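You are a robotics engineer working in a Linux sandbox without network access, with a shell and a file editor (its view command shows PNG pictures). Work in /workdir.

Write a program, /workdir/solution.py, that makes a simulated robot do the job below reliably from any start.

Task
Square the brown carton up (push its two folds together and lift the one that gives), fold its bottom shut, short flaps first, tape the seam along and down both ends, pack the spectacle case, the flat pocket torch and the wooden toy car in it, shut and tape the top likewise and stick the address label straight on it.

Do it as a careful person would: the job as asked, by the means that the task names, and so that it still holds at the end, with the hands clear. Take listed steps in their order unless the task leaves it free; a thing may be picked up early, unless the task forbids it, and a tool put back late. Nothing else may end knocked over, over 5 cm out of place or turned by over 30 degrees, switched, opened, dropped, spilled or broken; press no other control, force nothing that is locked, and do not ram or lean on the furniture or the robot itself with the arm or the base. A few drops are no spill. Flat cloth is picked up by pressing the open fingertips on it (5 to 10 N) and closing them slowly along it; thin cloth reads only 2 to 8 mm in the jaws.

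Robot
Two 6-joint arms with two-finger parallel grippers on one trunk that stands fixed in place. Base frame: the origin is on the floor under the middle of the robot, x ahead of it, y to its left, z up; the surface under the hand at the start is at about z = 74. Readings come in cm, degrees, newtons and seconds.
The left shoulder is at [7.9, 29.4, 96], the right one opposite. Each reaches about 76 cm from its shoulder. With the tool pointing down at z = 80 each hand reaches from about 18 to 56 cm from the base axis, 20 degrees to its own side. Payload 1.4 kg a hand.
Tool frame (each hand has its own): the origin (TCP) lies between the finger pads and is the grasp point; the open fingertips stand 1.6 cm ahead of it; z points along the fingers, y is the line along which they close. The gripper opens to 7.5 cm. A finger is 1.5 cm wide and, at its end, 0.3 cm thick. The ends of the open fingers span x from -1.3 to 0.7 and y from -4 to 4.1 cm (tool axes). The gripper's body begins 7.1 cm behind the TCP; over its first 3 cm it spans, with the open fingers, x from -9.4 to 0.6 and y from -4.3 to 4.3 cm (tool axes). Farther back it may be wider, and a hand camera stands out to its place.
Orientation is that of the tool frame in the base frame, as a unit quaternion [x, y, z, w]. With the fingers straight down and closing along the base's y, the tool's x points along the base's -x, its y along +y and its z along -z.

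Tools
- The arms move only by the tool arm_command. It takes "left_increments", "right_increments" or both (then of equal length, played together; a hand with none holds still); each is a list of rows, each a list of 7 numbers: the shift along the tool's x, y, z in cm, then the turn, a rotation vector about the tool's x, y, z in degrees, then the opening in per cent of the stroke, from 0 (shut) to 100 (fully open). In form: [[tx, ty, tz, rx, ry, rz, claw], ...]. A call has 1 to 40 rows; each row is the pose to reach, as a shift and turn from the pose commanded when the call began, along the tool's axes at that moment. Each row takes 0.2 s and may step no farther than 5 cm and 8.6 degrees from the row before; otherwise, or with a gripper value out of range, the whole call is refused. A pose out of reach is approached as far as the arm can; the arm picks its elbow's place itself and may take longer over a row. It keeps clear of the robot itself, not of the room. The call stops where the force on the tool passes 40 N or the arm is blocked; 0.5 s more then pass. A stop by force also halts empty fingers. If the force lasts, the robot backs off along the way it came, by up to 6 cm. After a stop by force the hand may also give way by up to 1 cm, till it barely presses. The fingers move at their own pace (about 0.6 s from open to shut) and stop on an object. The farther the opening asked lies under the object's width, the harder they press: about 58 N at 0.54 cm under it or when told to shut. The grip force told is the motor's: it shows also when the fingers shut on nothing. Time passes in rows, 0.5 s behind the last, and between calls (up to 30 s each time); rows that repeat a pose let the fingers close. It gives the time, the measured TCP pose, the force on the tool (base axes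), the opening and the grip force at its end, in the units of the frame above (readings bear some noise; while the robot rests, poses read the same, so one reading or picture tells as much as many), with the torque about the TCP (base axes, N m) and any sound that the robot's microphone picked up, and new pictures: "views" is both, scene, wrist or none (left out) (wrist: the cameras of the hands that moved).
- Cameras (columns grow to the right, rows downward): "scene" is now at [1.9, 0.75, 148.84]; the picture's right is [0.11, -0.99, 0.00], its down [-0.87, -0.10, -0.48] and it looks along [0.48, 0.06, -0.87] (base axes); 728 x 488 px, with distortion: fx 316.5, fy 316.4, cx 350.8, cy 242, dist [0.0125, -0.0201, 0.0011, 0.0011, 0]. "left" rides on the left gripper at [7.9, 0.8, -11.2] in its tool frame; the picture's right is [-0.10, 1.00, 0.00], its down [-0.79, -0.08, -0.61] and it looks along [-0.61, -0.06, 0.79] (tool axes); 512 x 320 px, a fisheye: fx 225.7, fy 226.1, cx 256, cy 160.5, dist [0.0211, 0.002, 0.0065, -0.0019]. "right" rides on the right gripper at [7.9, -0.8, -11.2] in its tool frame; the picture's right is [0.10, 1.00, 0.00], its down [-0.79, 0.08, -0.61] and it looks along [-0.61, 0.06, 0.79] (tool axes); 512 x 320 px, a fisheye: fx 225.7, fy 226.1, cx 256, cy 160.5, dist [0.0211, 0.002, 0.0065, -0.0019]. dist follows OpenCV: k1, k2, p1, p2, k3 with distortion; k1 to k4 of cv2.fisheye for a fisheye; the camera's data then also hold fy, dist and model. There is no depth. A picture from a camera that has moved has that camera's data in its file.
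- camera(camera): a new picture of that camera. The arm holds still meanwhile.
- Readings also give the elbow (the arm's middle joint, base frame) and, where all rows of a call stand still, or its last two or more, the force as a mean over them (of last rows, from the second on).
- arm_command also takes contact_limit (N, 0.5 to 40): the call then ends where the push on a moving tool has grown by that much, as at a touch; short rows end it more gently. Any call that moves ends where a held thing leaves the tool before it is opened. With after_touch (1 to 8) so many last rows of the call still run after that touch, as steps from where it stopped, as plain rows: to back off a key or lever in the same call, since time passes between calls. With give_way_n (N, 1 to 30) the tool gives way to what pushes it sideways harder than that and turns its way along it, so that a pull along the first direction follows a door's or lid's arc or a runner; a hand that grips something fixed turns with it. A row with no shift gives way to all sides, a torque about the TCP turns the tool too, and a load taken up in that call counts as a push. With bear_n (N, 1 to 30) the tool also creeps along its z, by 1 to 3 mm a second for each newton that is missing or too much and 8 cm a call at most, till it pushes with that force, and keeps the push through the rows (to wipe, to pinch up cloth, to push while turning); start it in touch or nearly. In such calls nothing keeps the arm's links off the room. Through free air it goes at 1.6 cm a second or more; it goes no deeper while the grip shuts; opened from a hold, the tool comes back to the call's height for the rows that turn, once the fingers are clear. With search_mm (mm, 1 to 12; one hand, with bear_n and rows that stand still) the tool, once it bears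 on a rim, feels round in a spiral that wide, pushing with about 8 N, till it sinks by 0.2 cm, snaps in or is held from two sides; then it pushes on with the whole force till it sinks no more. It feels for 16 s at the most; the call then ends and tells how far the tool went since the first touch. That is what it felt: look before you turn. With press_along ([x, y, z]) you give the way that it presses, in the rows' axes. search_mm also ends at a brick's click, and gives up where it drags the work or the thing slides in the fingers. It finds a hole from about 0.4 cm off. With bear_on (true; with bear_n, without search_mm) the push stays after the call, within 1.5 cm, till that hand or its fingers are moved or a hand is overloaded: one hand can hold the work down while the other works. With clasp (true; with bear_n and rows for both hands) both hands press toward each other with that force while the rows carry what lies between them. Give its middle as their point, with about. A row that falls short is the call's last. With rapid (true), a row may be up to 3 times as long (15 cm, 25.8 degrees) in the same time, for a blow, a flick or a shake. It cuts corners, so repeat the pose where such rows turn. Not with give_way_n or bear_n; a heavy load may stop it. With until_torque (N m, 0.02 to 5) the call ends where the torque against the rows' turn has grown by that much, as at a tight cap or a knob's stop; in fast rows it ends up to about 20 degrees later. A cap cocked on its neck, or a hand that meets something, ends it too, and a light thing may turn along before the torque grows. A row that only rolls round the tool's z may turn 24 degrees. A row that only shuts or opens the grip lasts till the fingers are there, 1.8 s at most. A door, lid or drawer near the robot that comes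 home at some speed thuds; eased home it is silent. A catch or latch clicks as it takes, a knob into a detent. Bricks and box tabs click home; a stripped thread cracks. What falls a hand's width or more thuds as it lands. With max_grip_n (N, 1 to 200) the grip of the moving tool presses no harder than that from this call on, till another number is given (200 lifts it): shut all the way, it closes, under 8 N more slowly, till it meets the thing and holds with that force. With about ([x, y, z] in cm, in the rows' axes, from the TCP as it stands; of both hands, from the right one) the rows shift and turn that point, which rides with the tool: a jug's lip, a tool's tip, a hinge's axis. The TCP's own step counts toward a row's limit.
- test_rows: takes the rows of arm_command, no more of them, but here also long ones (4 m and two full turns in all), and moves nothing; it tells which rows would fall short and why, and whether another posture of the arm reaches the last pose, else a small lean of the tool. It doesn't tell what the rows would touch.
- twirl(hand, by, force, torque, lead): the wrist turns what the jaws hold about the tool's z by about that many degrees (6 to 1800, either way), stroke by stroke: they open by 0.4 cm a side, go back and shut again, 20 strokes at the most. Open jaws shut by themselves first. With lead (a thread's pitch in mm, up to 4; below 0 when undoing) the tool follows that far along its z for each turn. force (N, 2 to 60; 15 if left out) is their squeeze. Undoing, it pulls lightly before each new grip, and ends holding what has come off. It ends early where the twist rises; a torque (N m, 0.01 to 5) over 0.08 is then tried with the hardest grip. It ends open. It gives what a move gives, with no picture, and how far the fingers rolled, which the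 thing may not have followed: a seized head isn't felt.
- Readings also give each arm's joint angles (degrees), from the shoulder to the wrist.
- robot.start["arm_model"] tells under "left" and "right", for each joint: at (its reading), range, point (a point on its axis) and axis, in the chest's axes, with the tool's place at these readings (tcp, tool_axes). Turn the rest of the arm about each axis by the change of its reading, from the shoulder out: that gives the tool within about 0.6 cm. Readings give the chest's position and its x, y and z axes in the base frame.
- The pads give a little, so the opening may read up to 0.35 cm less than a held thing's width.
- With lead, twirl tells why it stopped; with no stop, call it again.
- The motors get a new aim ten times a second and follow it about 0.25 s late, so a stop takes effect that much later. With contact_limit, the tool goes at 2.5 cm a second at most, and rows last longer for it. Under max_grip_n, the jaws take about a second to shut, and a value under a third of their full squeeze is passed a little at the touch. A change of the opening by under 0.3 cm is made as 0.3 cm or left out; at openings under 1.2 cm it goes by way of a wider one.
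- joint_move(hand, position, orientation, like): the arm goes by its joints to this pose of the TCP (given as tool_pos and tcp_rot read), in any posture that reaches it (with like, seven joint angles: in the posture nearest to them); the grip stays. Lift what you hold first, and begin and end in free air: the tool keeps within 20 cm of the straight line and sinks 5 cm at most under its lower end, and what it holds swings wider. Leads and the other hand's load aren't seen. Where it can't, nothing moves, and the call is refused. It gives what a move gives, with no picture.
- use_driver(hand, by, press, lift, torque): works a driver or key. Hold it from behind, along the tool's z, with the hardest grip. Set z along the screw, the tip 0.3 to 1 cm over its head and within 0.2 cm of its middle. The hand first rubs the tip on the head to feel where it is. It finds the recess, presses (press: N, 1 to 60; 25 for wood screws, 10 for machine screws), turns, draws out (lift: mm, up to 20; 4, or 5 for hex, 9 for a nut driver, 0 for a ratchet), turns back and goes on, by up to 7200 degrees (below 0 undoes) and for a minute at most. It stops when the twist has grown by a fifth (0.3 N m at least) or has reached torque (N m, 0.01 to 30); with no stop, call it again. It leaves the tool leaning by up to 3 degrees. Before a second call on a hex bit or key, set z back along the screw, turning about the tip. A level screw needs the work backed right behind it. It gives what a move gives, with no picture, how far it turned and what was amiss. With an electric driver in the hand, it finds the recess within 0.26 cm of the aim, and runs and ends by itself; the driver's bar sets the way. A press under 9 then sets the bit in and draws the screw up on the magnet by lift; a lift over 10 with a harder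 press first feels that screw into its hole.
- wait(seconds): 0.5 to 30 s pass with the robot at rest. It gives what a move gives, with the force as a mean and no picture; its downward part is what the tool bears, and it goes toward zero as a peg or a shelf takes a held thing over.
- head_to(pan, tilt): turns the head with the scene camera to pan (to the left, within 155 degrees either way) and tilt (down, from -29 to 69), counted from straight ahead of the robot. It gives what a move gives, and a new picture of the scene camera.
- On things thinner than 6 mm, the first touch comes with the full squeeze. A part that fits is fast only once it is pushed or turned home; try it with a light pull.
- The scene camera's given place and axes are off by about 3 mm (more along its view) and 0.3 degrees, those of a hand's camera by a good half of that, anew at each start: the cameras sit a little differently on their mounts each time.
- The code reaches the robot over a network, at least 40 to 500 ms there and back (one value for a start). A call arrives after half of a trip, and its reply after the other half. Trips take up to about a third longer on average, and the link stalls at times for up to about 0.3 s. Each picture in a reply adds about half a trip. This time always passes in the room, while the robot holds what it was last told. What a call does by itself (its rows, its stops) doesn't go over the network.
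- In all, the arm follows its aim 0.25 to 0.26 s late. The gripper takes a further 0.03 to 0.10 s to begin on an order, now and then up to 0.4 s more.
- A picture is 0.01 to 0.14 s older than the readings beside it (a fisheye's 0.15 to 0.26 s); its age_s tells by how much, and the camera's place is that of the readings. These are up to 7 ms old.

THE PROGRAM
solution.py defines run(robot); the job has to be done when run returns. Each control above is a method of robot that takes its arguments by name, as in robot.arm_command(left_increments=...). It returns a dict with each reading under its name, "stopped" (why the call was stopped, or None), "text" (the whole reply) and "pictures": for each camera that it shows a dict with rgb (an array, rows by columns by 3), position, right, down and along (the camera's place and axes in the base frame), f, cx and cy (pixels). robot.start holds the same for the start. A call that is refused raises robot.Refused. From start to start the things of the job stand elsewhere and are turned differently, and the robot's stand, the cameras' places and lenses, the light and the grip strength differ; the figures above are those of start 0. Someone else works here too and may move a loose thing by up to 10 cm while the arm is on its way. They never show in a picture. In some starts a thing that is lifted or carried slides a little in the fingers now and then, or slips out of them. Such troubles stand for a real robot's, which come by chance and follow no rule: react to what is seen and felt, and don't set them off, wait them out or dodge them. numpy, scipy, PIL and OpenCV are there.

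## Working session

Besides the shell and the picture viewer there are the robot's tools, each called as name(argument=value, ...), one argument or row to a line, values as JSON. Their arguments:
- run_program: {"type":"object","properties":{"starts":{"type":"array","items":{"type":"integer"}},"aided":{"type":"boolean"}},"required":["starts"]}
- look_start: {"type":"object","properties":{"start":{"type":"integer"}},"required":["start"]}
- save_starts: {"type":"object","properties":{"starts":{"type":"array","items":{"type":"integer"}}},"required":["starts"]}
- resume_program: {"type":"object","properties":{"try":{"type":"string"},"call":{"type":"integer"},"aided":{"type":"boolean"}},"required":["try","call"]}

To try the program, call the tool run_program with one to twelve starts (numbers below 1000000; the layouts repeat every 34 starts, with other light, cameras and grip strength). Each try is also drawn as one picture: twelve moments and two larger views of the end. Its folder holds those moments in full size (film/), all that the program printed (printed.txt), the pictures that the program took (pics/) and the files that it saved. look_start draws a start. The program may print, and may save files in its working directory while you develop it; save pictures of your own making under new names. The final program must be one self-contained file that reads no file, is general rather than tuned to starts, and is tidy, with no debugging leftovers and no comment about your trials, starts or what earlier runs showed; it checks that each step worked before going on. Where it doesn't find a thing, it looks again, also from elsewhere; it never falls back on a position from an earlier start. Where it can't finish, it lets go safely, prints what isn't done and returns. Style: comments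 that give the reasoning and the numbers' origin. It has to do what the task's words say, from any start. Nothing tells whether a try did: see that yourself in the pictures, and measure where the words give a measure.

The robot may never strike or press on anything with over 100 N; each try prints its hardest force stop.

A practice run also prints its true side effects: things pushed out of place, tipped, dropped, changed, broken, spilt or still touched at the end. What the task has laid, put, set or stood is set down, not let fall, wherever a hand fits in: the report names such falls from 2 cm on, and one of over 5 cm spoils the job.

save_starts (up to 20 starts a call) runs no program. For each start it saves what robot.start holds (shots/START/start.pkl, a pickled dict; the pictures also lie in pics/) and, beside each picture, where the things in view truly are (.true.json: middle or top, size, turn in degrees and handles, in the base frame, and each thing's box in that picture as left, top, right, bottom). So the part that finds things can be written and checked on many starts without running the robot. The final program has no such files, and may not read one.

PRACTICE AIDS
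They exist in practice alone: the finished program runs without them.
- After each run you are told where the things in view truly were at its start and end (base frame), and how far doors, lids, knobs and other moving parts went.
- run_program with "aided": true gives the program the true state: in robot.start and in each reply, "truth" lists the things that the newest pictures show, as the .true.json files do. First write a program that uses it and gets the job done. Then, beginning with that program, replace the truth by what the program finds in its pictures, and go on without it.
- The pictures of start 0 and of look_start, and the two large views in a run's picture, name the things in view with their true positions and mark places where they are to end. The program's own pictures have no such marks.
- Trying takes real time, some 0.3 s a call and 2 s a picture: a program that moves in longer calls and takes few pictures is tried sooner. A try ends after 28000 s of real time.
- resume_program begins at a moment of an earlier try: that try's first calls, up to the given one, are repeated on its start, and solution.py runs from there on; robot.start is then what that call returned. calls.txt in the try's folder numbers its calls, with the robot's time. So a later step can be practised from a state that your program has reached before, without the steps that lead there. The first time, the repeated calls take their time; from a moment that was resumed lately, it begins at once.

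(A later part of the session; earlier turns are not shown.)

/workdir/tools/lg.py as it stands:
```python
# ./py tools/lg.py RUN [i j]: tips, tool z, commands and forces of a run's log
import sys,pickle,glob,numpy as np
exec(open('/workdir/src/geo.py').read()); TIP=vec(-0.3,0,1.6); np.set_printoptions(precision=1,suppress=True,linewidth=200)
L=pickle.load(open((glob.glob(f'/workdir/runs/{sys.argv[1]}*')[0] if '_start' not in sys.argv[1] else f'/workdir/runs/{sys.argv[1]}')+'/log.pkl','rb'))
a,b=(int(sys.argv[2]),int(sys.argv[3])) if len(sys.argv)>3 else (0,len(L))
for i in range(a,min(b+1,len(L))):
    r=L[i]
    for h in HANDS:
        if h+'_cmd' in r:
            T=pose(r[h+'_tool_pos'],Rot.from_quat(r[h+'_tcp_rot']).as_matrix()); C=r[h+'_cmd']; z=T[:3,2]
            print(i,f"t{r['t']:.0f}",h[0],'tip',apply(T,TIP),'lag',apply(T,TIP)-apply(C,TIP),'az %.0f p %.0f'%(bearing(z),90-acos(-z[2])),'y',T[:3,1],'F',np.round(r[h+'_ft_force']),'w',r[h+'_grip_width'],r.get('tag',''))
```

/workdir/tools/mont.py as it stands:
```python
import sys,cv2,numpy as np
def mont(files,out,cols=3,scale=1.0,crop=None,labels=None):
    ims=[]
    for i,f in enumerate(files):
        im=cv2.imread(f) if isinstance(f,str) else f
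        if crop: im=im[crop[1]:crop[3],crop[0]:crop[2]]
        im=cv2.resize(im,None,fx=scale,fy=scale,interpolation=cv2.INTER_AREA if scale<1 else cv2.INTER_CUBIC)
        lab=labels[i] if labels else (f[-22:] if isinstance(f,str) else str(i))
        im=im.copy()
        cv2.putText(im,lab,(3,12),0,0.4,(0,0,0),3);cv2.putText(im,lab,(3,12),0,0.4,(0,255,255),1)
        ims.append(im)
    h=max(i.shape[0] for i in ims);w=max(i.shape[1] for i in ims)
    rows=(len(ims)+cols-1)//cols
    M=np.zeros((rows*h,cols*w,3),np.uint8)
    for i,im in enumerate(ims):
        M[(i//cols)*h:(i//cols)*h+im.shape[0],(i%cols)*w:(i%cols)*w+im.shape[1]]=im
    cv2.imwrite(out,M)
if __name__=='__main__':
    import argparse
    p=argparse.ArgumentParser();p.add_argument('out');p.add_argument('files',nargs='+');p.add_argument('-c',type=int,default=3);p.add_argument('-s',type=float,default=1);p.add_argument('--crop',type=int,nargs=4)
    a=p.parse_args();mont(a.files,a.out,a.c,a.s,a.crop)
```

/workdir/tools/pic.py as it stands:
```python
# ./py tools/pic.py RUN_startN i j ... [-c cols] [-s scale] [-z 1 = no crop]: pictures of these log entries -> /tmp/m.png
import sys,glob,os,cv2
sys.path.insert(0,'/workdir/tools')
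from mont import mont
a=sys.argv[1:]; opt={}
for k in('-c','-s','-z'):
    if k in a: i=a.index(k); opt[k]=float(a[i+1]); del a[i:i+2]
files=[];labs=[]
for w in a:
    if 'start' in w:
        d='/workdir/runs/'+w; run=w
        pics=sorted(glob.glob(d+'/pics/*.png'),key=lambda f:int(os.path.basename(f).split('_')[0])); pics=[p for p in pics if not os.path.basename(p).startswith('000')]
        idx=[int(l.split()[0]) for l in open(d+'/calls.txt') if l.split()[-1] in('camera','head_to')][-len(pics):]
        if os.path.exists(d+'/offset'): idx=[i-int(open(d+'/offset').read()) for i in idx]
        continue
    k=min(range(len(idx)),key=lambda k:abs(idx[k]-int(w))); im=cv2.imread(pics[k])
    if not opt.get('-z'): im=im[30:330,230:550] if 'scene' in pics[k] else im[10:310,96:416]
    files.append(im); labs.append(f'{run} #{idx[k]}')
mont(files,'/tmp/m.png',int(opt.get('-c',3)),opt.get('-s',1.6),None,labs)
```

View /tmp/m.png

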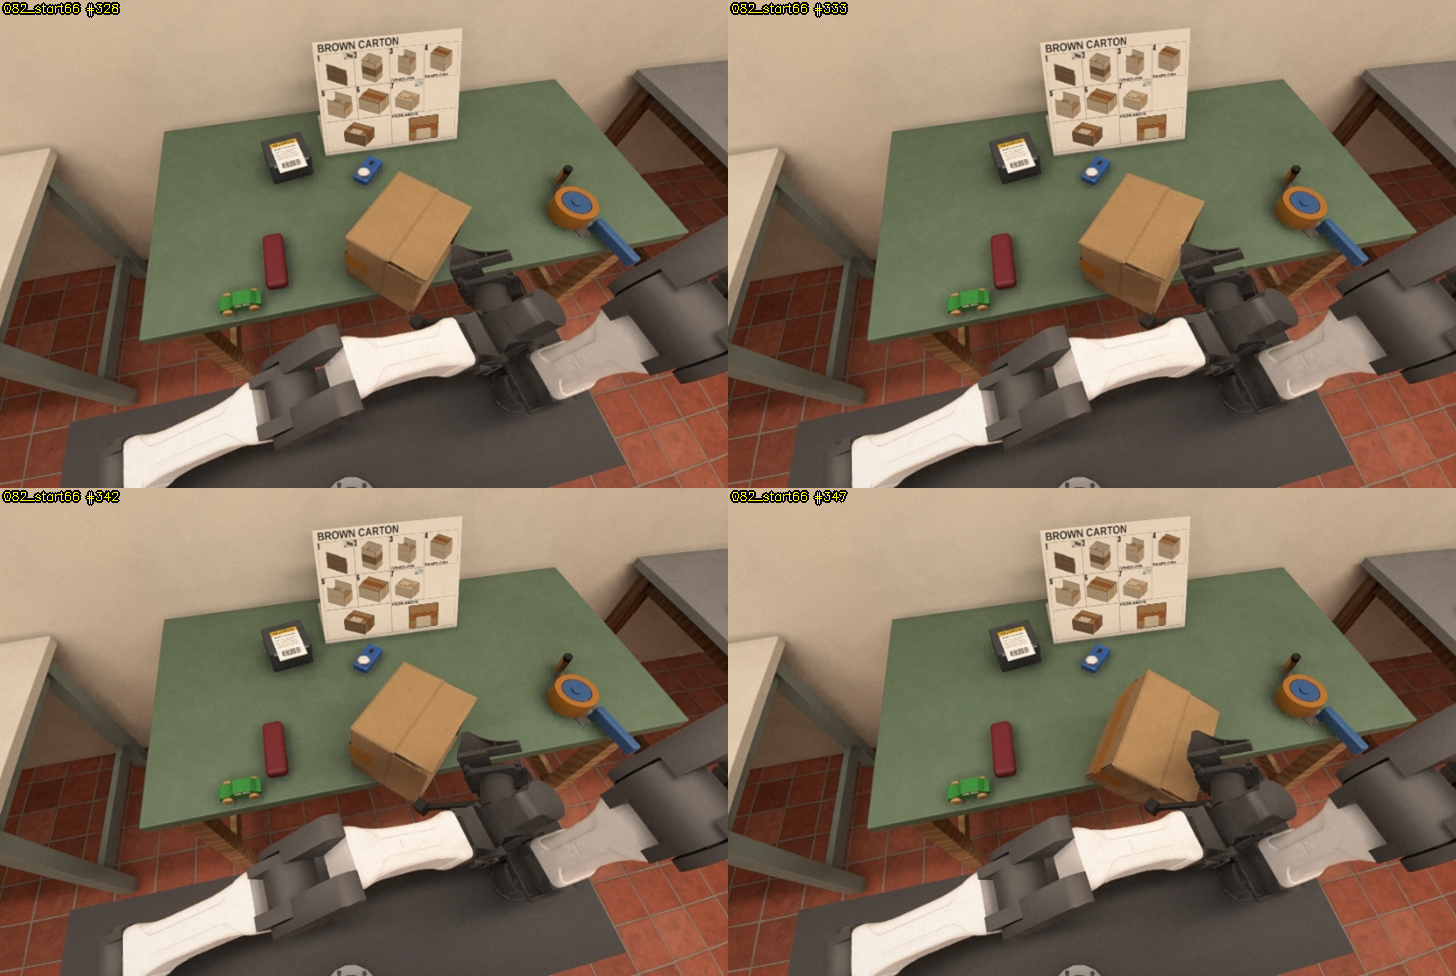

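```bash
cd /workdir && grep -n -v "^#" runs/082_start68/printed.txt | awk -F: '$1>36' | cut -c1-150 | head -44; ./py tools/lg.py 082_start68 246 268 | cut -c1-130; ./py tools/pic.py 082_start68 222 248 277 293 -c 2 -s 1 -z 1
```

```text
37:   seen [ 45.2 -23.8  87. ] -57 90 moved [0.5 0.3] err [ 0.2  0.  -0.2] 0 true shear [90.2] tilt 89
38:   seen [ 47.3 -22.9  87. ] -54 90 moved [1.3 0.1] err [ 0.4 -0.2 -0.5] 1 true shear [90.2] tilt 90
39:   seen [ 47.6 -22.1  87. ] -54 90 moved [0.3 0.8] err [ 0.2  0.  -0. ] 0 true shear [89.3] tilt 90
40:== finish_long_flap #195 t407 cpu17
41:== shut_end #196 t414 cpu17
42:   seen [ 47.6 -22.2  87. ] -54 90 moved [-0. -0.] err [ 0.2 -0.  -0. ] 0 true shear [89.3] tilt 90
43:   clasp 1.7 lacking 7.5 nearer 0.0 give 0.11
44:   clasp 1.7 lacking -2.2 nearer 0.7 give 0.11
45:   seen [ 43.2 -20.   87. ] -51 90 moved [ 0.7 -0.5] err [ 0.1  0.  -0. ] -1 true shear [90.0] tilt 90
46:== slide_to #205 t434 cpu18
47:   seen [ 43.2 -19.9  87. ] -50 90 moved [-0.   0.1] err [ 0.1 -0.  -0. ] 0 true shear [90.0] tilt 90
48:   seen [ 43.1 -19.8  87. ] -50 90 moved [-0.1  0.2] err [-0.1  0.3 -0. ] 0 true shear [90.1] tilt 90
49:   dark 12 105 jut 0 23
50:   gape 0.14
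51:== press_long_flaps #219 t452 cpu19
52:   centre 2.0 0.75 0.0 0.13
53:   wall 226 4.5 0 True
54:   centre -1.1 0.67 -0.1 0.13
55:   centre 0.9 0.90 0.4 0.13
61:   taping: the roller does not get to the carton's edge
65:Trouble: a move was stopped in row 5 (right hand): the force on the tool passed its limit at 48 N (the readings are from after the stop); the comma
66:   at #266  ['tape_seam:2483', 'tape_once:2476', 'set_down:1279', 'travel:681']
69:   heard 269 snap
77:   seen [ 44.4 -19.1  87. ] -48 90 moved [1.2 0.7] err [-0.1  0.1 -0. ] 0 true shear [] tilt 90
78:== take_stock #278 t559 cpu22
79:  plan -1.2 move the tape gun (0, 10, -26, 1, -9, 0) r carton@0=0.2
82:  plan -2.4 move the tape gun (0, 10, -26, 1, -9, 0) r carton@1=-1.0
89:  plan -2.4 move the tape gun (0, 10, -26, 1, -9, 0) r carton@1=-1.0
92:  plan -2.5 move the tape gun (0, -10, -21, -1, 0, 0) r carton@0=-2.2
95:Trouble: a move was stopped in row 3 (right hand): the force on the tool passed its limit at 185 N (the readings are from after the stop); the comm
96:   at #295  ['tape_seam:2483', 'tape_once:2458', 'ready_gun:1439', 'move_gun:1411', 'take_gun:1386', 'take:1241', 'travel:681']
103:Trouble: a move was stopped in row 21 (right hand): the arm was blocked; the commanded pose is now the measured one
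104:   at #301  ['free_hands:2902', 'park:1081', 'travel:681']
118:== moved tape gun #317 t634 cpu25
119:== return_gun #318 t634 cpu25
120:Not done: tape the bottom; turn the carton over; pack the goods; fold the top shut; tape the top; stick the label on
121:== done #318 t634 cpu25
122:                                                                                                                                                  
246 t501 l tip [ 44.2 -12.3  93.4] lag [-1.  -1.1  3.5] az -101 p 32 y [ 0.1  0.5 -0.8] F [-3.  3. 12.] w 0.0 
247 t503 l tip [ 44.3 -12.2  93.3] lag [-1.1 -1.3  3.9] az -101 p 32 y [ 0.1  0.5 -0.8] F [-3.  2. 15.] w 0.0 
249 t506 r tip [ 40.9 -12.2 115.9] lag [ 0.3 -0.   0.8] az 31 p 17 y [-0.6  0.7 -0.4] F [2. 0. 3.] w 2.18 
250 t509 r tip [ 36.8  -7.2 114.1] lag [ 0.1 -0.1  0.2] az 27 p 16 y [-0.5  0.6 -0.6] F [ 1. -1.  1.] w 2.18 
251 t511 r tip [ 33.7  -2.7 110.9] lag [-0.  -0.3 -0.2] az 24 p 13 y [-0.4  0.5 -0.8] F [-0. -1. -0.] w 2.18 
252 t513 r tip [ 32.7  -1.2 110.5] lag [ 0.1 -0.6 -0.1] az 23 p 13 y [-0.4  0.5 -0.8] F [-0. -2.  0.] w 2.18 
253 t514 r tip [ 32.2  -0.4 110.5] lag [ 0.1 -0.6 -0.1] az 24 p 13 y [-0.4  0.5 -0.8] F [-1. -2. -0.] w 2.18 
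254 t516 r tip [ 31.7   0.3 110.5] lag [ 0.1 -0.4 -0.1] az 24 p 13 y [-0.4  0.5 -0.8] F [-0. -2. -0.] w 2.18 
255 t517 r tip [ 31.1   0.9 110.6] lag [ 0.1 -0.4 -0. ] az 24 p 12 y [-0.4  0.5 -0.8] F [ 0. -2. -0.] w 2.18 
256 t518 r tip [ 30.5   1.4 110.5] lag [ 0.1 -0.5 -0.1] az 24 p 12 y [-0.4  0.5 -0.8] F [ 1. -2. -2.] w 2.18 
257 t519 r tip [ 29.9   2.1 110.5] lag [ 0.  -0.3 -0.1] az 24 p 12 y [-0.4  0.5 -0.8] F [ 1. -1. -1.] w 2.18 
258 t520 r tip [ 29.5   2.3 110.5] lag [ 0.1 -0.8 -0.2] az 23 p 12 y [-0.4  0.5 -0.8] F [ 0. -4. -2.] w 2.18 
259 t522 r tip [ 29.4   2.4 110.5] lag [ 0.3 -1.4 -0.2] az 21 p 12 y [-0.4  0.5 -0.8] F [ -1. -10.  -2.] w 2.18 
260 t523 r tip [ 29.6   2.7 110.4] lag [ 0.5 -2.2 -0.2] az 19 p 12 y [-0.4  0.5 -0.8] F [  1. -15.  -3.] w 2.18 
261 t524 r tip [ 29.7   3.2 110.4] lag [ 0.6 -2.8 -0.3] az 17 p 12 y [-0.3  0.5 -0.8] F [ -2. -20.  -3.] w 2.18 
262 t525 r tip [ 29.7   3.3 110.4] lag [ 0.8 -3.6 -0.3] az 16 p 12 y [-0.3  0.5 -0.8] F [ -3. -25.  -4.] w 2.18 
263 t526 r tip [ 29.7   3.3 110.4] lag [ 1.3 -4.2 -0.3] az 16 p 12 y [-0.3  0.5 -0.8] F [ -3. -25.  -3.] w 2.18 
264 t527 r tip [ 29.7   3.3 110.4] lag [  0.  -0. -10.] az 16 p 12 y [-0.3  0.5 -0.8] F [ -3. -24.  -3.] w 2.18 
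265 t529 l tip [ 45.5 -10.2  98.2] lag [0.4 0.3 0.1] az -99 p 33 y [ 0.1  0.5 -0.8] F [-4.  3. -1.] w 0.0 
266 t531 r tip [ 30.4   4.6 111.2] lag [-3.6 70.7 31.7] az 24 p 25 y [-0.5  0.3 -0.8] F [-5. -5. -1.] w 2.18 
267 t532 r tip [ 30.6   5.  114.5] lag [0.3 0.4 0.2] az 25 p 24 y [-0.5  0.3 -0.8] F [ 0. -2. -6.] w 2.18 
268 t538 l tip [  9.   54.6 102.3] lag [-0.5  0.2 -0. ] az 77 p 80 y [-1.   0.1 -0. ] F [0. 1. 1.] w 0.0 
```

View /tmp/m.png

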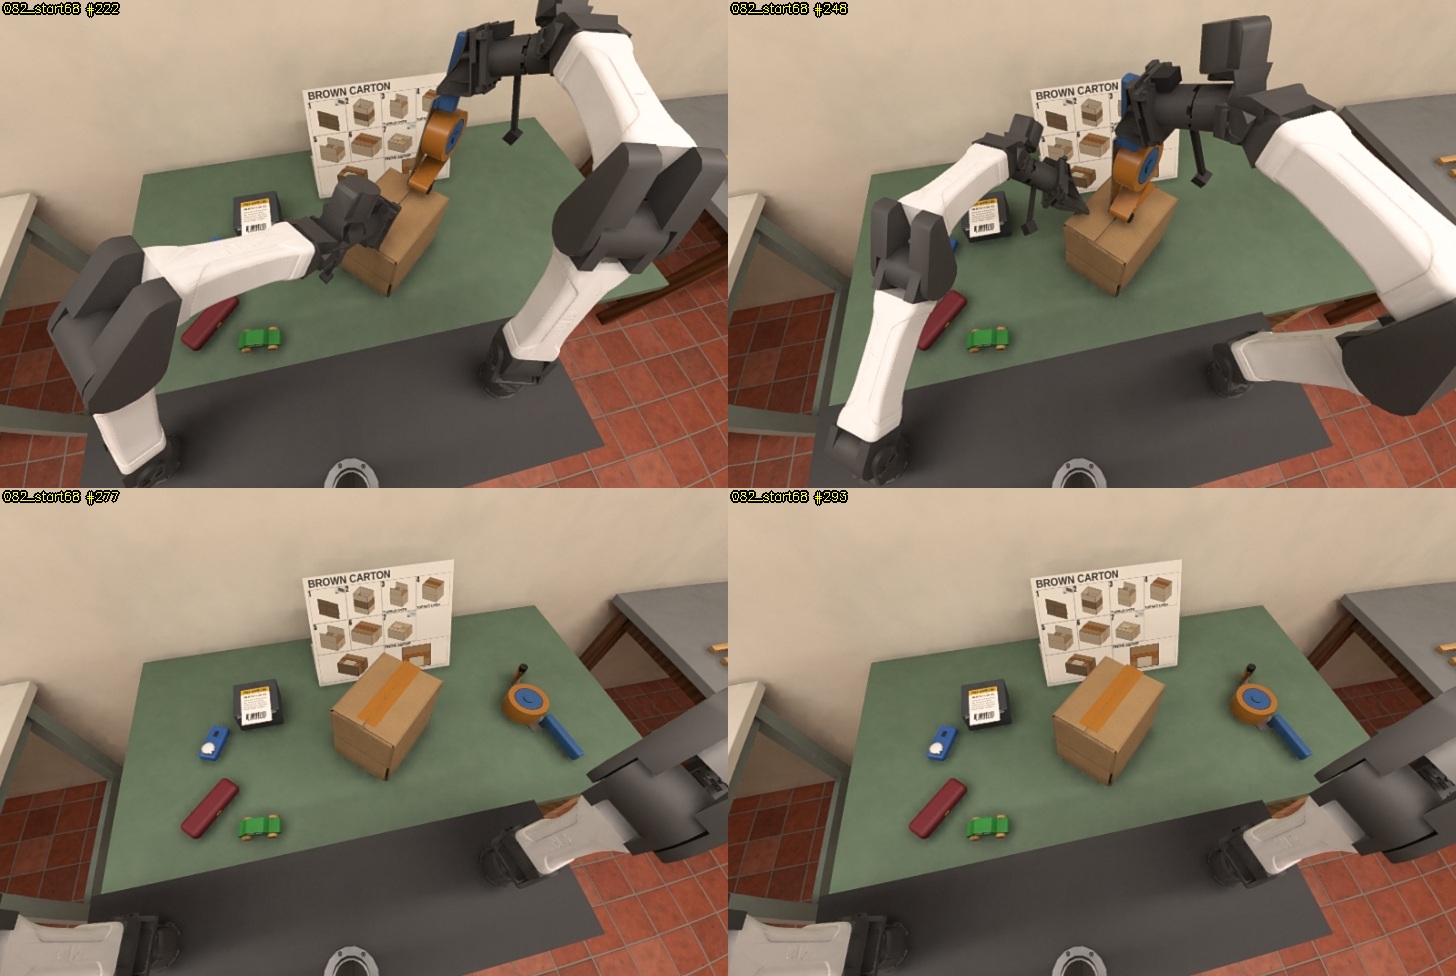

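```bash
cd /workdir && sed -n 1,263p src/see.py
```

```text
# ---------------------------------------------------------------- seeing
# Colours as log(red / green) and log(blue / green), less those of the table. That cancels the
# light and the camera's cast: what is left varies by about 0.03.
TINTS = {"table": (0, 0), "card": (0.4, -0.16), "tape": (0.6, -0.5), "red": (0.98, 0.28), "blue": (-0.22, 0.55),
         "lime": (-0.6, -0.5), "grey": (0.17, 0.17), "floor": (0.7, 0)}


def log_colours(rgb):
    c = np.log(cv2.GaussianBlur(rgb, (0, 0), 0.8).astype(np.float32) + 4)
    return np.dstack([c[..., 0] - c[..., 1], c[..., 2] - c[..., 1], c[..., 1]])


def table_colour(rgb):
    """The colour of the dull green table, or None if hardly any of it shows."""
    c = log_colours(rgb)
    green = (np.abs(c[..., 0] + 0.18) < 0.15) & (np.abs(c[..., 1] + 0.3) < 0.2)
    return np.median(c[green], 0) if green.mean() > 0.03 else None


def corners(block):
    return apply(block.T, np.array(list(itertools.product((-1, 1), repeat=3))) * block.half)


def prism(T, outline, low, high):
    """The points of an outline in the xy plane of T, at two heights."""
    return apply(T, [[x, y, z] for x, y in outline for z in (low, high)])


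def oblong(length, width, round_by=0.0):
    return [(i * (length / 2 - a), j * (width / 2 - b)) for i in (-1, 1) for j in (-1, 1)
            for a, b in ((round_by, 0), (0, round_by))]


def circle(x, y, radius):
    return [(x + radius * cos(a), y + radius * sin(a)) for a in range(0, 360, 20)]


def lying(x, y, yaw):
    return pose([x, y, TABLE], rot(Z, yaw))


def grown(mask, by):
    return cv2.dilate(mask.astype(np.uint8), cv2.getStructuringElement(cv2.MORPH_ELLIPSE, (2 * by + 1,) * 2)) > 0


class Sight(View):
    """A view whose pixels are sorted by colour. Things are found by fitting their outlines to these."""

    def __init__(self, pic, table, tcp=None):
        super().__init__(pic)
        self.tcp = tcp  # of the hand that carries the camera
        c = log_colours(self.rgb) - table
        self.light = c[..., 2]
        self.kinds = np.argmin([np.hypot(c[..., 0] - a, c[..., 1] - b) for a, b in TINTS.values()], 0)
        # The fingers are so dark that their tint means nothing.
        self.kinds[self.light < -2.0] = list(TINTS).index("grey")

    def mask(self, *names):
        return np.isin(self.kinds, [list(TINTS).index(name) for name in names])

    def draw(self, solids, window=None, zoom=1):
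        """The silhouette of convex solids, each given by its points, within a window (x, y, width, height)."""
        x, y, w, h = window or (0, 0, *self.kinds.shape[::-1])
        canvas = np.zeros((h * zoom, w * zoom), np.uint8)
        px = ((self.project(np.vstack(solids)) - (x, y) + 0.5) * zoom - 0.5) * 16
        for part in np.split(px.round().astype(np.int32), np.cumsum([len(s) for s in solids])[:-1]):
            cv2.fillConvexPoly(canvas, cv2.convexHull(part), 1, shift=4)
        return canvas

    def behind(self, spheres, margin=1.5):
        """The pixels that these balls may cover."""
        cube = np.array([unit(d) for d in itertools.product((-1, 0, 1), repeat=3) if any(d)])
        ahead = [b for b in spheres if (b[:3] - self.T[:3, 3]) @ self.T[:3, 2] > b[3] + margin]
        return self.draw([b[:3] + (b[3] + margin) * cube for b in ahead]) > 0 if ahead else self.kinds < 0

    def blobs(self, mask, z, least):
        """The middles, on the level z, of the three largest patches that cover at least so many square cm."""
        _, _, stats, middles = cv2.connectedComponentsWithStats(mask.astype(np.uint8))
        found = []
        for i in 1 + np.argsort(-stats[1:, 4])[:3]:
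            p = self.on_plane(middles[i], z * Z)[0]
            if stats[i, 4] * (np.linalg.norm(p - self.T[:3, 3]) / self.K[0, 0]) ** 2 > least:
                found.append(p)
        return found

    def fit(self, score, solids, starts, spread):
        """The parameters whose silhouette gathers the most score (1 for the thing, -1 against it, 0 unknown).

        The search begins at the best of the starts; what the picture leaves open stays there. Also gives
        the shares of the silhouette that speak for it and against it.
        """
        score, spread = score.astype(np.float32), np.asarray(spread, float)
        start = np.asarray(max(starts, key=lambda p: score[self.draw(solids(*p)) > 0].sum()), float)
        window = cv2.boundingRect(grown(self.draw(solids(*start)), 25).astype(np.uint8))
        x, y, w, h = window
        if not w:
            return start, 0.0, 1.0
        zoom = 3 if w * h < 12000 else 2
        fine = cv2.resize(score[y:y + h, x:x + w], None, fx=zoom, fy=zoom)

        def loss(p):
            inside = self.draw(solids(*p), window, zoom)
            return 5 * np.sum(((p - start) / spread) ** 2) - cv2.mean(fine, inside)[0] * cv2.countNonZero(inside) / zoom**2

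        best = start
        for size in (1, -0.5, 0.25):
            simplex = np.vstack([best, best + np.diag(spread * size)])
            options = dict(initial_simplex=simplex, xatol=0.05, fatol=0.5, maxfev=70 * len(start))
            best = minimize(loss, best, method="Nelder-Mead", options=options).x
        inside = fine[self.draw(solids(*best), window, zoom) > 0]
        return (best, np.mean(inside > 0.5), np.mean(inside < -0.5)) if len(inside) else (start, 0.0, 1.0)

    def search(self, score, solids, seeds, yaws, least, long=False):
        """The pose on the table of a thing whose solids(pose) lie round one of the seeds, or None.

        A hand is tilted by some degrees against its reading. To its camera the table then seems tilted, which would
        misplace a long thing by 3 cm if it were not fitted too.
        """
        def seen(x, y, yaw, *tilt):
            T = lying(x, y, yaw)
            return solids(pose(self.tcp, from_rotvec([*tilt, 0])) @ shifted(T, -self.tcp) if tilt else T)

        count = 5 if long and self.fisheye else 3
        # The seed of a long thing is off if the picture's edge cuts it.
        shifts = (0, -2.5, 2.5) if long else (0,)
        for p in seeds:
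            starts = [(p[0] + x, p[1] + y, yaw, 0, 0)[:count] for x in shifts for y in shifts for yaw in yaws]
            found, share, against = self.fit(score, seen, starts, (2, 2, 12, 3, 3)[:count])
            if share > least and against < max(0.12, 0.25 * share):
                return lying(*found[:3])
        return None

    def dark_line(self, T, length, piece, ground):
        """The sharpest dark line that runs along x within 3 cm of the origin of T, with such ground on both sides.
        Gives its y, and by how much the best piece of it is darker."""
        xs, ys = np.arange(-length / 2, length / 2, 0.25), np.arange(-3.8, 3.8, 0.1)
        px = self.project(apply(T, [[x, y, 0] for x in xs for y in ys])).reshape(len(xs), len(ys), 2).astype(np.float32)
        light, ground = (cv2.remap(image.astype(np.float32), px, None, cv2.INTER_LINEAR) for image in (self.light, ground))
        depth = (np.minimum(light[:, :-16], light[:, 16:]) - light[:, 8:-8]) * (ground[:, :-16] * ground[:, 16:] > 0.99)
        depth = cv2.blur(depth, (3, 4 * piece), borderType=cv2.BORDER_CONSTANT).max(0)
        return ys[8 + depth.argmax()], depth.max()

    def table(self):
        """The outline of the table top in the base frame."""
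        solid = cv2.morphologyEx(self.mask("table").astype(np.uint8), cv2.MORPH_OPEN, np.ones((7, 7)))
        hull = cv2.convexHull(cv2.findNonZero(solid))
        return cv2.convexHull(self.on_plane(hull[:, 0], TABLE * Z)[:, :2].astype(np.float32))


# The things to pack: colour and size.
GOODS = {"spectacle case": ("red", (14.8, 5.2, 3.4)), "wooden toy car": ("lime", (9.6, 4.9, 3.8)),
         "flat pocket torch": ("blue", (10.0, 5.0, 3.0))}


def good_solids(name, T):
    length, width, height = GOODS[name][1]
    if name == "wooden toy car":  # a low body between the wheels, with a cabin on it
        return [prism(T, oblong(9.2, 3.2), 1.0, 2.3), prism(T, oblong(3.4, 2.8), 2.3, height - 0.2)]
    return [prism(T, oblong(length, width, 0.7), 0.4, height - 0.4)]


def find_good(name, sight, allowed):
    # Closing the mask fills the highlights in, which are as pale as the table.
    own = ~grown(~grown(sight.mask(GOODS[name][0]) & allowed, 3), 3)
    seeds = sight.blobs(own, TABLE + 2, 12)
    return sight.search(own * 1.0 - (sight.mask("table") & ~own), partial(good_solids, name), seeds, range(0, 180, 15), 0.45)


# The tape gun's frame has its origin in the roller, x from the handle toward the roller, y to the side
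# of the roll, and z along the roller. Sizes from the pictures.
ROLLER, ROLL, ROLL_RADIUS, HANDLE_Y, GUN_HALF = 1.2, vec(-10.45, 5.75, 0), 5.3, 3.2, 2.9
GUN_WEIGHT, GUN_MIDDLE = 4.5, vec(-13, 4.5, 0)


def gun_solids(G):
    handle = [(x - 23.05, y + HANDLE_Y) for x, y in oblong(13.1, 2.2)]
    return [prism(G, circle(*ROLL[:2], ROLL_RADIUS), -2.45, 2.45), prism(G, handle, -1.6, 1.6)]


def gun_blocks(G):
    return [Block(G @ pose([-8, 5, 0]), (18, 12.5, 5.8)), Block(G @ pose([-23, HANDLE_Y, 0]), (13, 2.4, 3.4))]


def find_gun(sight, allowed):
    own = sight.mask("tape", "blue") & allowed
    from_roll = pose(GUN_HALF * Z - ROLL)
    seeds = sight.blobs(sight.mask("tape") & allowed, TABLE + 4, 15)
    T = sight.search(own * 1.0 - sight.mask("table"), lambda T: gun_solids(T @ from_roll), seeds, range(0, 360, 10), 0.6, True)
    return None if T is None else T @ from_roll


def flat_solids(T):
    return [prism(T, oblong(LENGTH + WIDTH, HEIGHT + 2 * FLAP - 0.3), 0.1, 1.1)]


def find_flat_carton(sight, allowed):
    """The middle of the flat carton, with x along its walls toward the robot's right."""
    own = sight.mask("card") & allowed
    seeds = sight.blobs(own, TABLE + 1, 300)
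    return sight.search(own * 1.0 - sight.mask("table"), flat_solids, seeds, range(-170, -9, 10), 0.5)


# The label, with x toward its yellow head, lies on top of its feeder and juts out at the other end.
LABEL, FEEDER = (11.4, 7.6), (11.8, 12.0, 7.5)


def label_solids(T):
    return [prism(T, oblong(*LABEL), 0, 0)]


def feeder_blocks(label):
    return [Block(label @ pose([2.6, 0, -FEEDER[2] / 2]), FEEDER), Block(label, (*LABEL, 0.2))]


def find_label(sight, allowed):
    z = TABLE + FEEDER[2]
    white = sight.mask("grey") & (sight.light > 0.15) & allowed
    head = sight.mask("tape") & grown(white, 6)
    # Closing the mask fills the print in.
    own = ~grown(~grown(white | head, 3), 3)
    for p in sight.blobs(head, z, 2):
        def solids(T):
            return [prism(T @ pose([-4.7, 0, 0]), oblong(*LABEL), FEEDER[2], FEEDER[2])]
        T = sight.search(own * 2.0 - 1, solids, [p], range(0, 360, 10), 0.85)
        if T is not None:
            return T @ pose([-4.7, 0, FEEDER[2]])
    return None


# The leaflet stands like a roof, with x pointing away from the robot: its width, front foot, ridge and back foot.
LEAFLET, FOOT, RIDGE, BACK = 42.0, vec(-10.4, 0, 0), vec(5.3, 0, 26.5), vec(8.9, 0, 0)


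def leaflet_solids(T):
    return [apply(T, [p + side * LEAFLET / 2 * Y for side in (-1, 1) for p in (FOOT, RIDGE, BACK)])]


def leaflet_blocks(T):
    return [Block(T @ pose((p + RIDGE) / 2, frame(RIDGE - p, y=Y)), (0.6, LEAFLET, np.linalg.norm(RIDGE - p)))
            for p in (FOOT, BACK)]


def find_leaflet(sight, allowed):
    own = (sight.mask("grey") & (sight.light > 0.1) | sight.mask("card", "tape")) & allowed
    seeds = sight.blobs(own, TABLE + 3, 150)
    return sight.search(own * 1.0 - sight.mask("table"), leaflet_solids, seeds, range(-40, 41, 10), 0.1)


def upright_blocks(size, T):
    return [Block(T @ pose(size[2] / 2 * Z), size)]


# For each thing: how it is found, its outline for the cameras and its room for the arms. They are looked
# for in this order, since the later ones share colours with the earlier ones.
Kind = namedtuple("Kind", "find solids blocks")
KINDS = {"carton": Kind(find_flat_carton, flat_solids, partial(upright_blocks, (LENGTH + WIDTH, HEIGHT + 2 * FLAP, 1.2))),
         "tape gun": Kind(find_gun, gun_solids, gun_blocks),
         **{name: Kind(partial(find_good, name), partial(good_solids, name), partial(upright_blocks, size))
            for name, (_, size) in GOODS.items()},
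         "leaflet": Kind(find_leaflet, leaflet_solids, leaflet_blocks),
         "label": Kind(find_label, label_solids, feeder_blocks)}
```

```bash
cd /workdir && grep -n -v "^#" runs/082_start70/printed.txt | grep -A22 "== hold_short" | cut -c1-150; ./py tools/lg.py 082_start70 178 212 | cut -c1-130;  ./py tools/pic.py 082_start70 184 203 208 228 -c 2 -s 1 -z 1
```

```text
36:== hold_short_flaps #183 t387 cpu76
37:   seen [ 45.8 -24.2  87. ] -60 90 moved [-0.2 -1.2] err [ 0.9  0.1 -0.7] 0 true shear [87.6] tilt 90
38:   seen [ 44.9 -23.9  87. ] -61 90 moved [-1.   0.3] err [ 0.4  0.4 -0. ] -1 true shear [87.6] tilt 90
39:== finish_long_flap #203 t427 cpu77
40:== slide_to #203 t427 cpu77
41:   seen [ 42.7 -24.4  87. ] -52 90 moved [-2.1 -0.5] err [ 0.2  0.3 -0. ] -1 true shear [87.6] tilt 89
42:   seen [ 40.8 -25.4  87. ] -41 90 moved [-1.9 -1. ] err [ 0.4  0.  -0. ] 0 true shear [87.6] tilt 90
43:  plan -0.1 take a long flap by its end (9.0, 86) l own@3=0.1
44:   seen [ 39.3 -27.2  87. ] -30 90 moved [-1.5 -1.8] err [ 0.5  0.  -0. ] 0 true shear [87.6] tilt 90
45:  plan -11.0 take a long flap by its end (9.0, 90) l mate@0=-2.7
46:Trouble: found no way to take a long flap by its end
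47:   at #209  ['shut_end:2297', 'shut_near_flap:2277', 'pinch_long_flap:2114']
48:   seen [ 39.1 -27.1  87. ] -30 90 moved [-0.2  0.1] err [ 0.3  0.1 -0. ] 0 true shear [87.6] tilt 90
49:== take_stock #212 t441 cpu79
50:== slide_to #212 t441 cpu79
51:== slide_to #212 t441 cpu80
52:  plan -11.4 take a long flap by its end (9.0, 90) l mate@0=-2.8
53:Trouble: found no way to take a long flap by its end
54:   at #212  ['shut_end:2297', 'shut_near_flap:2277', 'pinch_long_flap:2114']
55:   seen [ 39.2 -27.1  87. ] -30 90 moved [ 0. -0.] err [ 0.3  0.1 -0. ] 0 true shear [87.6] tilt 90
56:== take_stock #214 t441 cpu80
57:== slide_to #214 t441 cpu80
58:== slide_to #214 t441 cpu81
178 t375 r tip [ 42.8 -35.9  96.3] lag [0.3 0.1 0.3] az -29 p 55 y [0.8 0.5 0.3] F [-0.  1. -0.] w 3.48 
179 t376 r tip [ 41.4 -36.9 101.3] lag [ 0.2 -0.   0.1] az -30 p 56 y [0.8 0.5 0.3] F [-1.  0. -2.] w 3.48 spread_near_flap
181 t377 l tip [ 47.9 -13.1  98.7] lag [ 0.1 -0.1 -0. ] az -56 p -1 y [ 0.8  0.6 -0. ] F [2. 0. 1.] w 0.26 
182 t383 r tip [ 45.4 -27.5 103.1] lag [-0.   0.1  0.1] az -43 p 53 y [-0.8 -0.5 -0.2] F [1. 0. 0.] w 0.0 
183 t387 r tip [ 46.1 -29.4  91.6] lag [0.7 0.  1.1] az -45 p 54 y [-0.8 -0.5 -0.1] F [ 0. -1.  3.] w 0.0 hold_short_flaps
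184 t389 l tip [ 45.5 -14.7  97.9] lag [0.5 0.2 0.7] az -54 p -2 y [0.7 0.5 0.5] F [0. 1. 5.] w 0.26 
185 t391 r tip [ 45.6 -27.4 102.9] lag [ 0.2  0.3 -0.1] az -44 p 53 y [-0.8 -0.5 -0.2] F [-1. -1. -1.] w 0.0 
186 t394 l tip [ 43.8 -15.8  96.2] lag [0.4 0.1 1.7] az -56 p -5 y [0.4 0.3 0.9] F [-0.  2.  5.] w 0.26 
187 t394 l tip [ 43.7 -15.9  95.9] lag [0.4 0.1 1.9] az -56 p -5 y [0.3 0.3 0.9] F [0. 2. 4.] w 0.26 
188 t395 l tip [ 43.6 -15.9  95.6] lag [0.4 0.1 2. ] az -56 p -5 y [0.3 0.3 0.9] F [-0.  4.  8.] w 0.26 
189 t396 l tip [ 43.3 -16.2  95.7] lag [ 0.2 -0.1  2.5] az -57 p -7 y [0.2 0.3 0.9] F [-1.  4. 10.] w 0.3 
190 t397 l tip [ 43.4 -16.   95.7] lag [0.2 0.  2.1] az -56 p -6 y [0.2 0.3 0.9] F [ 0. -2.  3.] w 0.26 
192 t402 r tip [ 50.2 -26.3  99.4] lag [0.  0.  0.2] az -30 p 65 y [ 0.5  0.9 -0. ] F [-4. -1. -2.] w 0.0 
193 t403 r tip [ 50.1 -26.4  96.1] lag [ 0.  -0.  -0.1] az -31 p 65 y [ 0.5  0.9 -0. ] F [2. 2. 1.] w 0.0 
194 t404 r tip [ 50.2 -26.4  95.7] lag [ 0.  -0.1 -0.1] az -31 p 65 y [ 0.5  0.9 -0. ] F [3. 1. 0.] w 0.0 
195 t405 r tip [ 50.1 -26.4  95.4] lag [-0. -0. -0.] az -31 p 65 y [ 0.5  0.9 -0. ] F [3. 1. 3.] w 0.0 
196 t406 r tip [ 50.1 -26.4  95.3] lag [-0.  -0.   0.2] az -31 p 65 y [ 0.5  0.9 -0. ] F [ 1. -0.  6.] w 0.0 
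197 t408 l tip [ 43.5 -16.   96.3] lag [ 0.3 -0.1  2.2] az -56 p -6 y [0.3 0.3 0.9] F [ 2. -3.  3.] w 1.52 
197 t408 r tip [ 50.4 -26.5  94.6] lag [ 0.2 -0.1  0.7] az -30 p 64 y [0.5 0.9 0. ] F [-0.  1. 12.] w 0.0 
198 t409 l tip [ 40.4 -11.5  94. ] lag [ 0.1 -0.1  0.1] az -57 p 10 y [0.4 0.1 0.9] F [ 2. -2. -1.] w 1.55 
199 t410 r tip [ 50.2 -26.3  92.6] lag [1.4 0.  1.5] az -28 p 65 y [0.5 0.9 0. ] F [-3.  0. 17.] w 0.0 
201 t423 r tip [ 50.2 -26.3  99.2] lag [0.  0.1 0.1] az -29 p 65 y [0.5 0.9 0. ] F [-3. -0. -2.] w 0.0 
202 t427 r tip [  9.5 -54.5 102.2] lag [ 0.1 -0.1 -0.1] az -83 p 80 y [ 1.   0.1 -0. ] F [ 1. -1.  1.] w 0.0 
204 t430 l tip [ 30.8 -22.6 102.7] lag [-0.3  0.1  0. ] az -61 p -0 y [0.8 0.5 0.3] F [-0.  2.  2.] w 7.47 
206 t431 l tip [ 28.9 -25.2 102.8] lag [-0.   0.1  0.1] az -52 p -0 y [0.8 0.6 0.3] F [-1.  2. -0.] w 7.47 
208 t433 l tip [ 27.7 -29.3 102.8] lag [-0.1 -0.1  0.2] az -40 p 3 y [0.6 0.7 0.3] F [-1.  2.  0.] w 7.47 
210 t441 l tip [  9.3  54.4 102.4] lag [-0.1  0.   0.1] az 85 p 80 y [-1.   0.1  0. ] F [0. 1. 0.] w 7.47 
```

View /tmp/m.png

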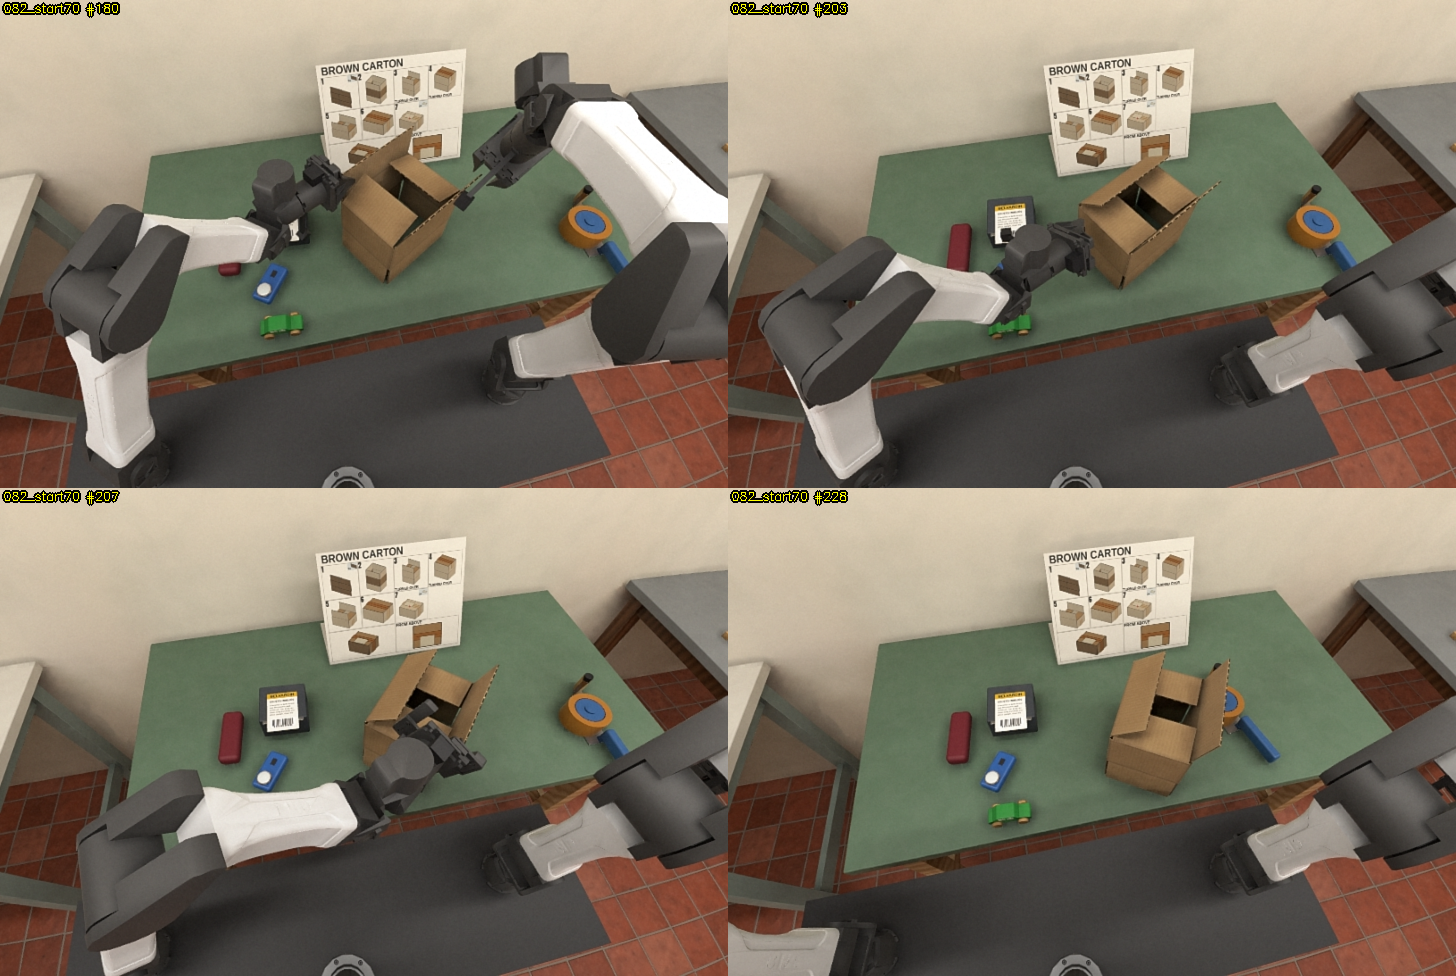

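```bash
cd /workdir && grep -n -v "^#" runs/082_start71/printed.txt | grep -A18 "== slide_to #2[01]" | cut -c1-140 | tail -24; grep -n -v "^#" runs/082_start74/printed.txt | grep -A16 "== press_long" | cut -c1-140; grep -n -v "^#" runs/082_start77/printed.txt | grep -A22 "== iron_short_flap #15" | cut -c1-140;  ./py tools/pic.py 082_start71 274 082_start74 275 082_start77 165 207 -c 2 -s 1 -z 1
```

```text
49:== slide_to #207 t458 cpu24
50:   seen [ 42.3 -18.6  87. ] -48 90 moved [-0.1  0.1] err [-0.1  0.7 -0. ] 0 true shear [89.8] tilt 90
51:   seen [ 42.2 -18.7  87. ] -48 90 moved [-0.2  0.1] err [-0.3  0.8 -0. ] 0 true shear [89.7] tilt 90
52:   dark 3 222 jut 0 143
53:   gape 0.08
54:== press_long_flaps #223 t482 cpu26
55:   centre 0.0 0.82 0.0 0.11
56:   wall 230 4.5 0 True
57:   centre -0.2 0.77 0.0 0.11
58:   centre -0.3 0.89 0.1 0.14
59:   end 259 4 0 []
60:   end 262 6 0 ['rip', 'rip']
61:   heard 263 snap
62:== draw_tape #264 t561 cpu27
63:   seen [ 44.7 -18.8  87. ] -40 90 moved [ 2.5 -0.2] err [-0.2  0.8 -0. ] -1 true shear [] tilt 90
64:== tape_seam #275 t588 cpu28
65:== slide_to #275 t588 cpu34
66:Trouble: found no place to turn the carton over
67:   at #275  ['turn_over:2588', 'lay_over:2569', 'choose_lying_place:2541', 'choose_lying_place:2543']
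56:== press_long_flaps #236 t532 cpu89
57:   centre -0.6 0.68 0.1 0.05
58:   wall 243 4.5 0 True
59:   centre 0.6 0.67 0.0 0.05
60:   centre -0.3 0.72 0.5 0.10
61:   end 268 4 0 ['rip']
62:   heard 269 rip, snap
63:== draw_tape #270 t603 cpu90
65:  plan -3.0 move the tape gun (0, 30, -26, -1, -28, 0) r carton@1=-0.5
66:  plan -3.0 move the tape gun (0, 30, -26, -1, -28, 0) r carton@1=-0.5
67:  plan -3.0 move the tape gun (0, 30, -26, -1, -28, 0) r carton@1=-0.5
68:  plan -3.1 move the tape gun (0, -10, -24, -1, 9, 0) r carton@1=-1.8
69:Trouble: found no way to move the tape gun
70:   at #295  ['tape_seam:2483', 'tape_once:2458', 'ready_gun:1439', 'move_gun:1411', 'take_gun:1386', 'take:1239', 'noted:1384', 'plan:140
71:   seen [ 42.  -17.6  87. ] -51 90 moved [-0.8  1.2] err [ 0.3  0.3 -0. ] 0 true shear [] tilt 90
72:== take_stock #297 t657 cpu93
73:  plan -2.5 move the tape gun (0, 30, -26, -1, -18, 0) r carton@1=-0.5
32:== iron_short_flap #155 t384 cpu85
33:   seen [ 40.4 -25.9  87. ] -56 90 moved [-0.4  0.8] err [ 0.6 -1.  -0. ] 0 true shear [86.8] tilt 90
34:   seen [ 40.3 -25.7  87. ] -56 90 moved [-0.1  0.2] err [ 0.5 -0.8 -0. ] 0 true shear [86.8] tilt 90
35:   seen [ 40.5 -25.8  87. ] -54 90 moved [ 0.2 -0.1] err [ 0.9 -1.1 -0. ] 1 true shear [85.9] tilt 89
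36:   seen [ 40.5 -27.3  87. ] -70 90 moved [-0.5 -1. ] err [ 0.7 -0.6 -0. ] -2 true shear [86.9] tilt 88
37:   seen [ 40.3 -27.   87. ] -65 90 moved [-0.3  0.3] err [ 0.9 -0.8 -0.2] 0 true shear [88.0] tilt 86
38:  plan -0.5 take a long flap by its end (9.0, 90) l own@4=3.3
39:   seen [ 40.4 -27.2  87. ] -65 90 moved [ 0.2 -0.1] err [ 1.1 -0.5 -0.2] -1 true shear [89.1] tilt 85
40:   seen [ 39.  -27.1  87. ] -63 90 moved [-1.4  0.1] err [ 0.7 -0.7 -0.2] 0 true shear [89.1] tilt 87
41:   seen [ 38.3 -26.8  87. ] -61 90 moved [-0.7  0.3] err [ 0.7 -0.4 -0.2] 0 true shear [89.1] tilt 87
42:   seen [ 38.  -26.7  87. ] -61 90 moved [-0.3  0.2] err [ 0.7 -0.5 -0.4] 0 true shear [89.2] tilt 87
43:   seen [ 37.4 -26.2  87. ] -59 90 moved [-0.6  0.5] err [ 0.8 -0.3 -0.5] -1 true shear [89.6] tilt 86
44:   seen [ 37.3 -26.6  87. ] -59 90 moved [-0.2 -0.5] err [ 0.6 -0.6 -0.5] 0 true shear [89.4] tilt 87
45:  plan -1.4 take a long flap by its end (9.0, 90) l own@4=-0.4
46:   seen [ 36.9 -26.3  87. ] -58 90 moved [-0.4  0.4] err [ 0.7 -0.3 -0.5] -1 true shear [89.4] tilt 87
47:   seen [ 36.4 -26.7  87. ] -58 90 moved [-0.5 -0.5] err [ 0.4 -0.5 -0.5] 0 true shear [89.4] tilt 88
48:Trouble: cannot get hold of a flap
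49:   at #199  ['shut_end:2297', 'shut_far_flap:2262', 'pinch_long_flap:2114', 'grasp_flap:1779']
50:   seen [ 35.8 -26.5  87. ] -42 90 moved [-0.6  0.2] err [ 0.4 -0.6 -0. ] 0 true shear [] tilt 90
51:== take_stock #207 t464 cpu91
52:== slide_to #207 t464 cpu91
53:  plan -4.1 press a short flap (-8, 12) r work6/ball34@4=-3.7
54:Trouble: found no way to press a short flap
```

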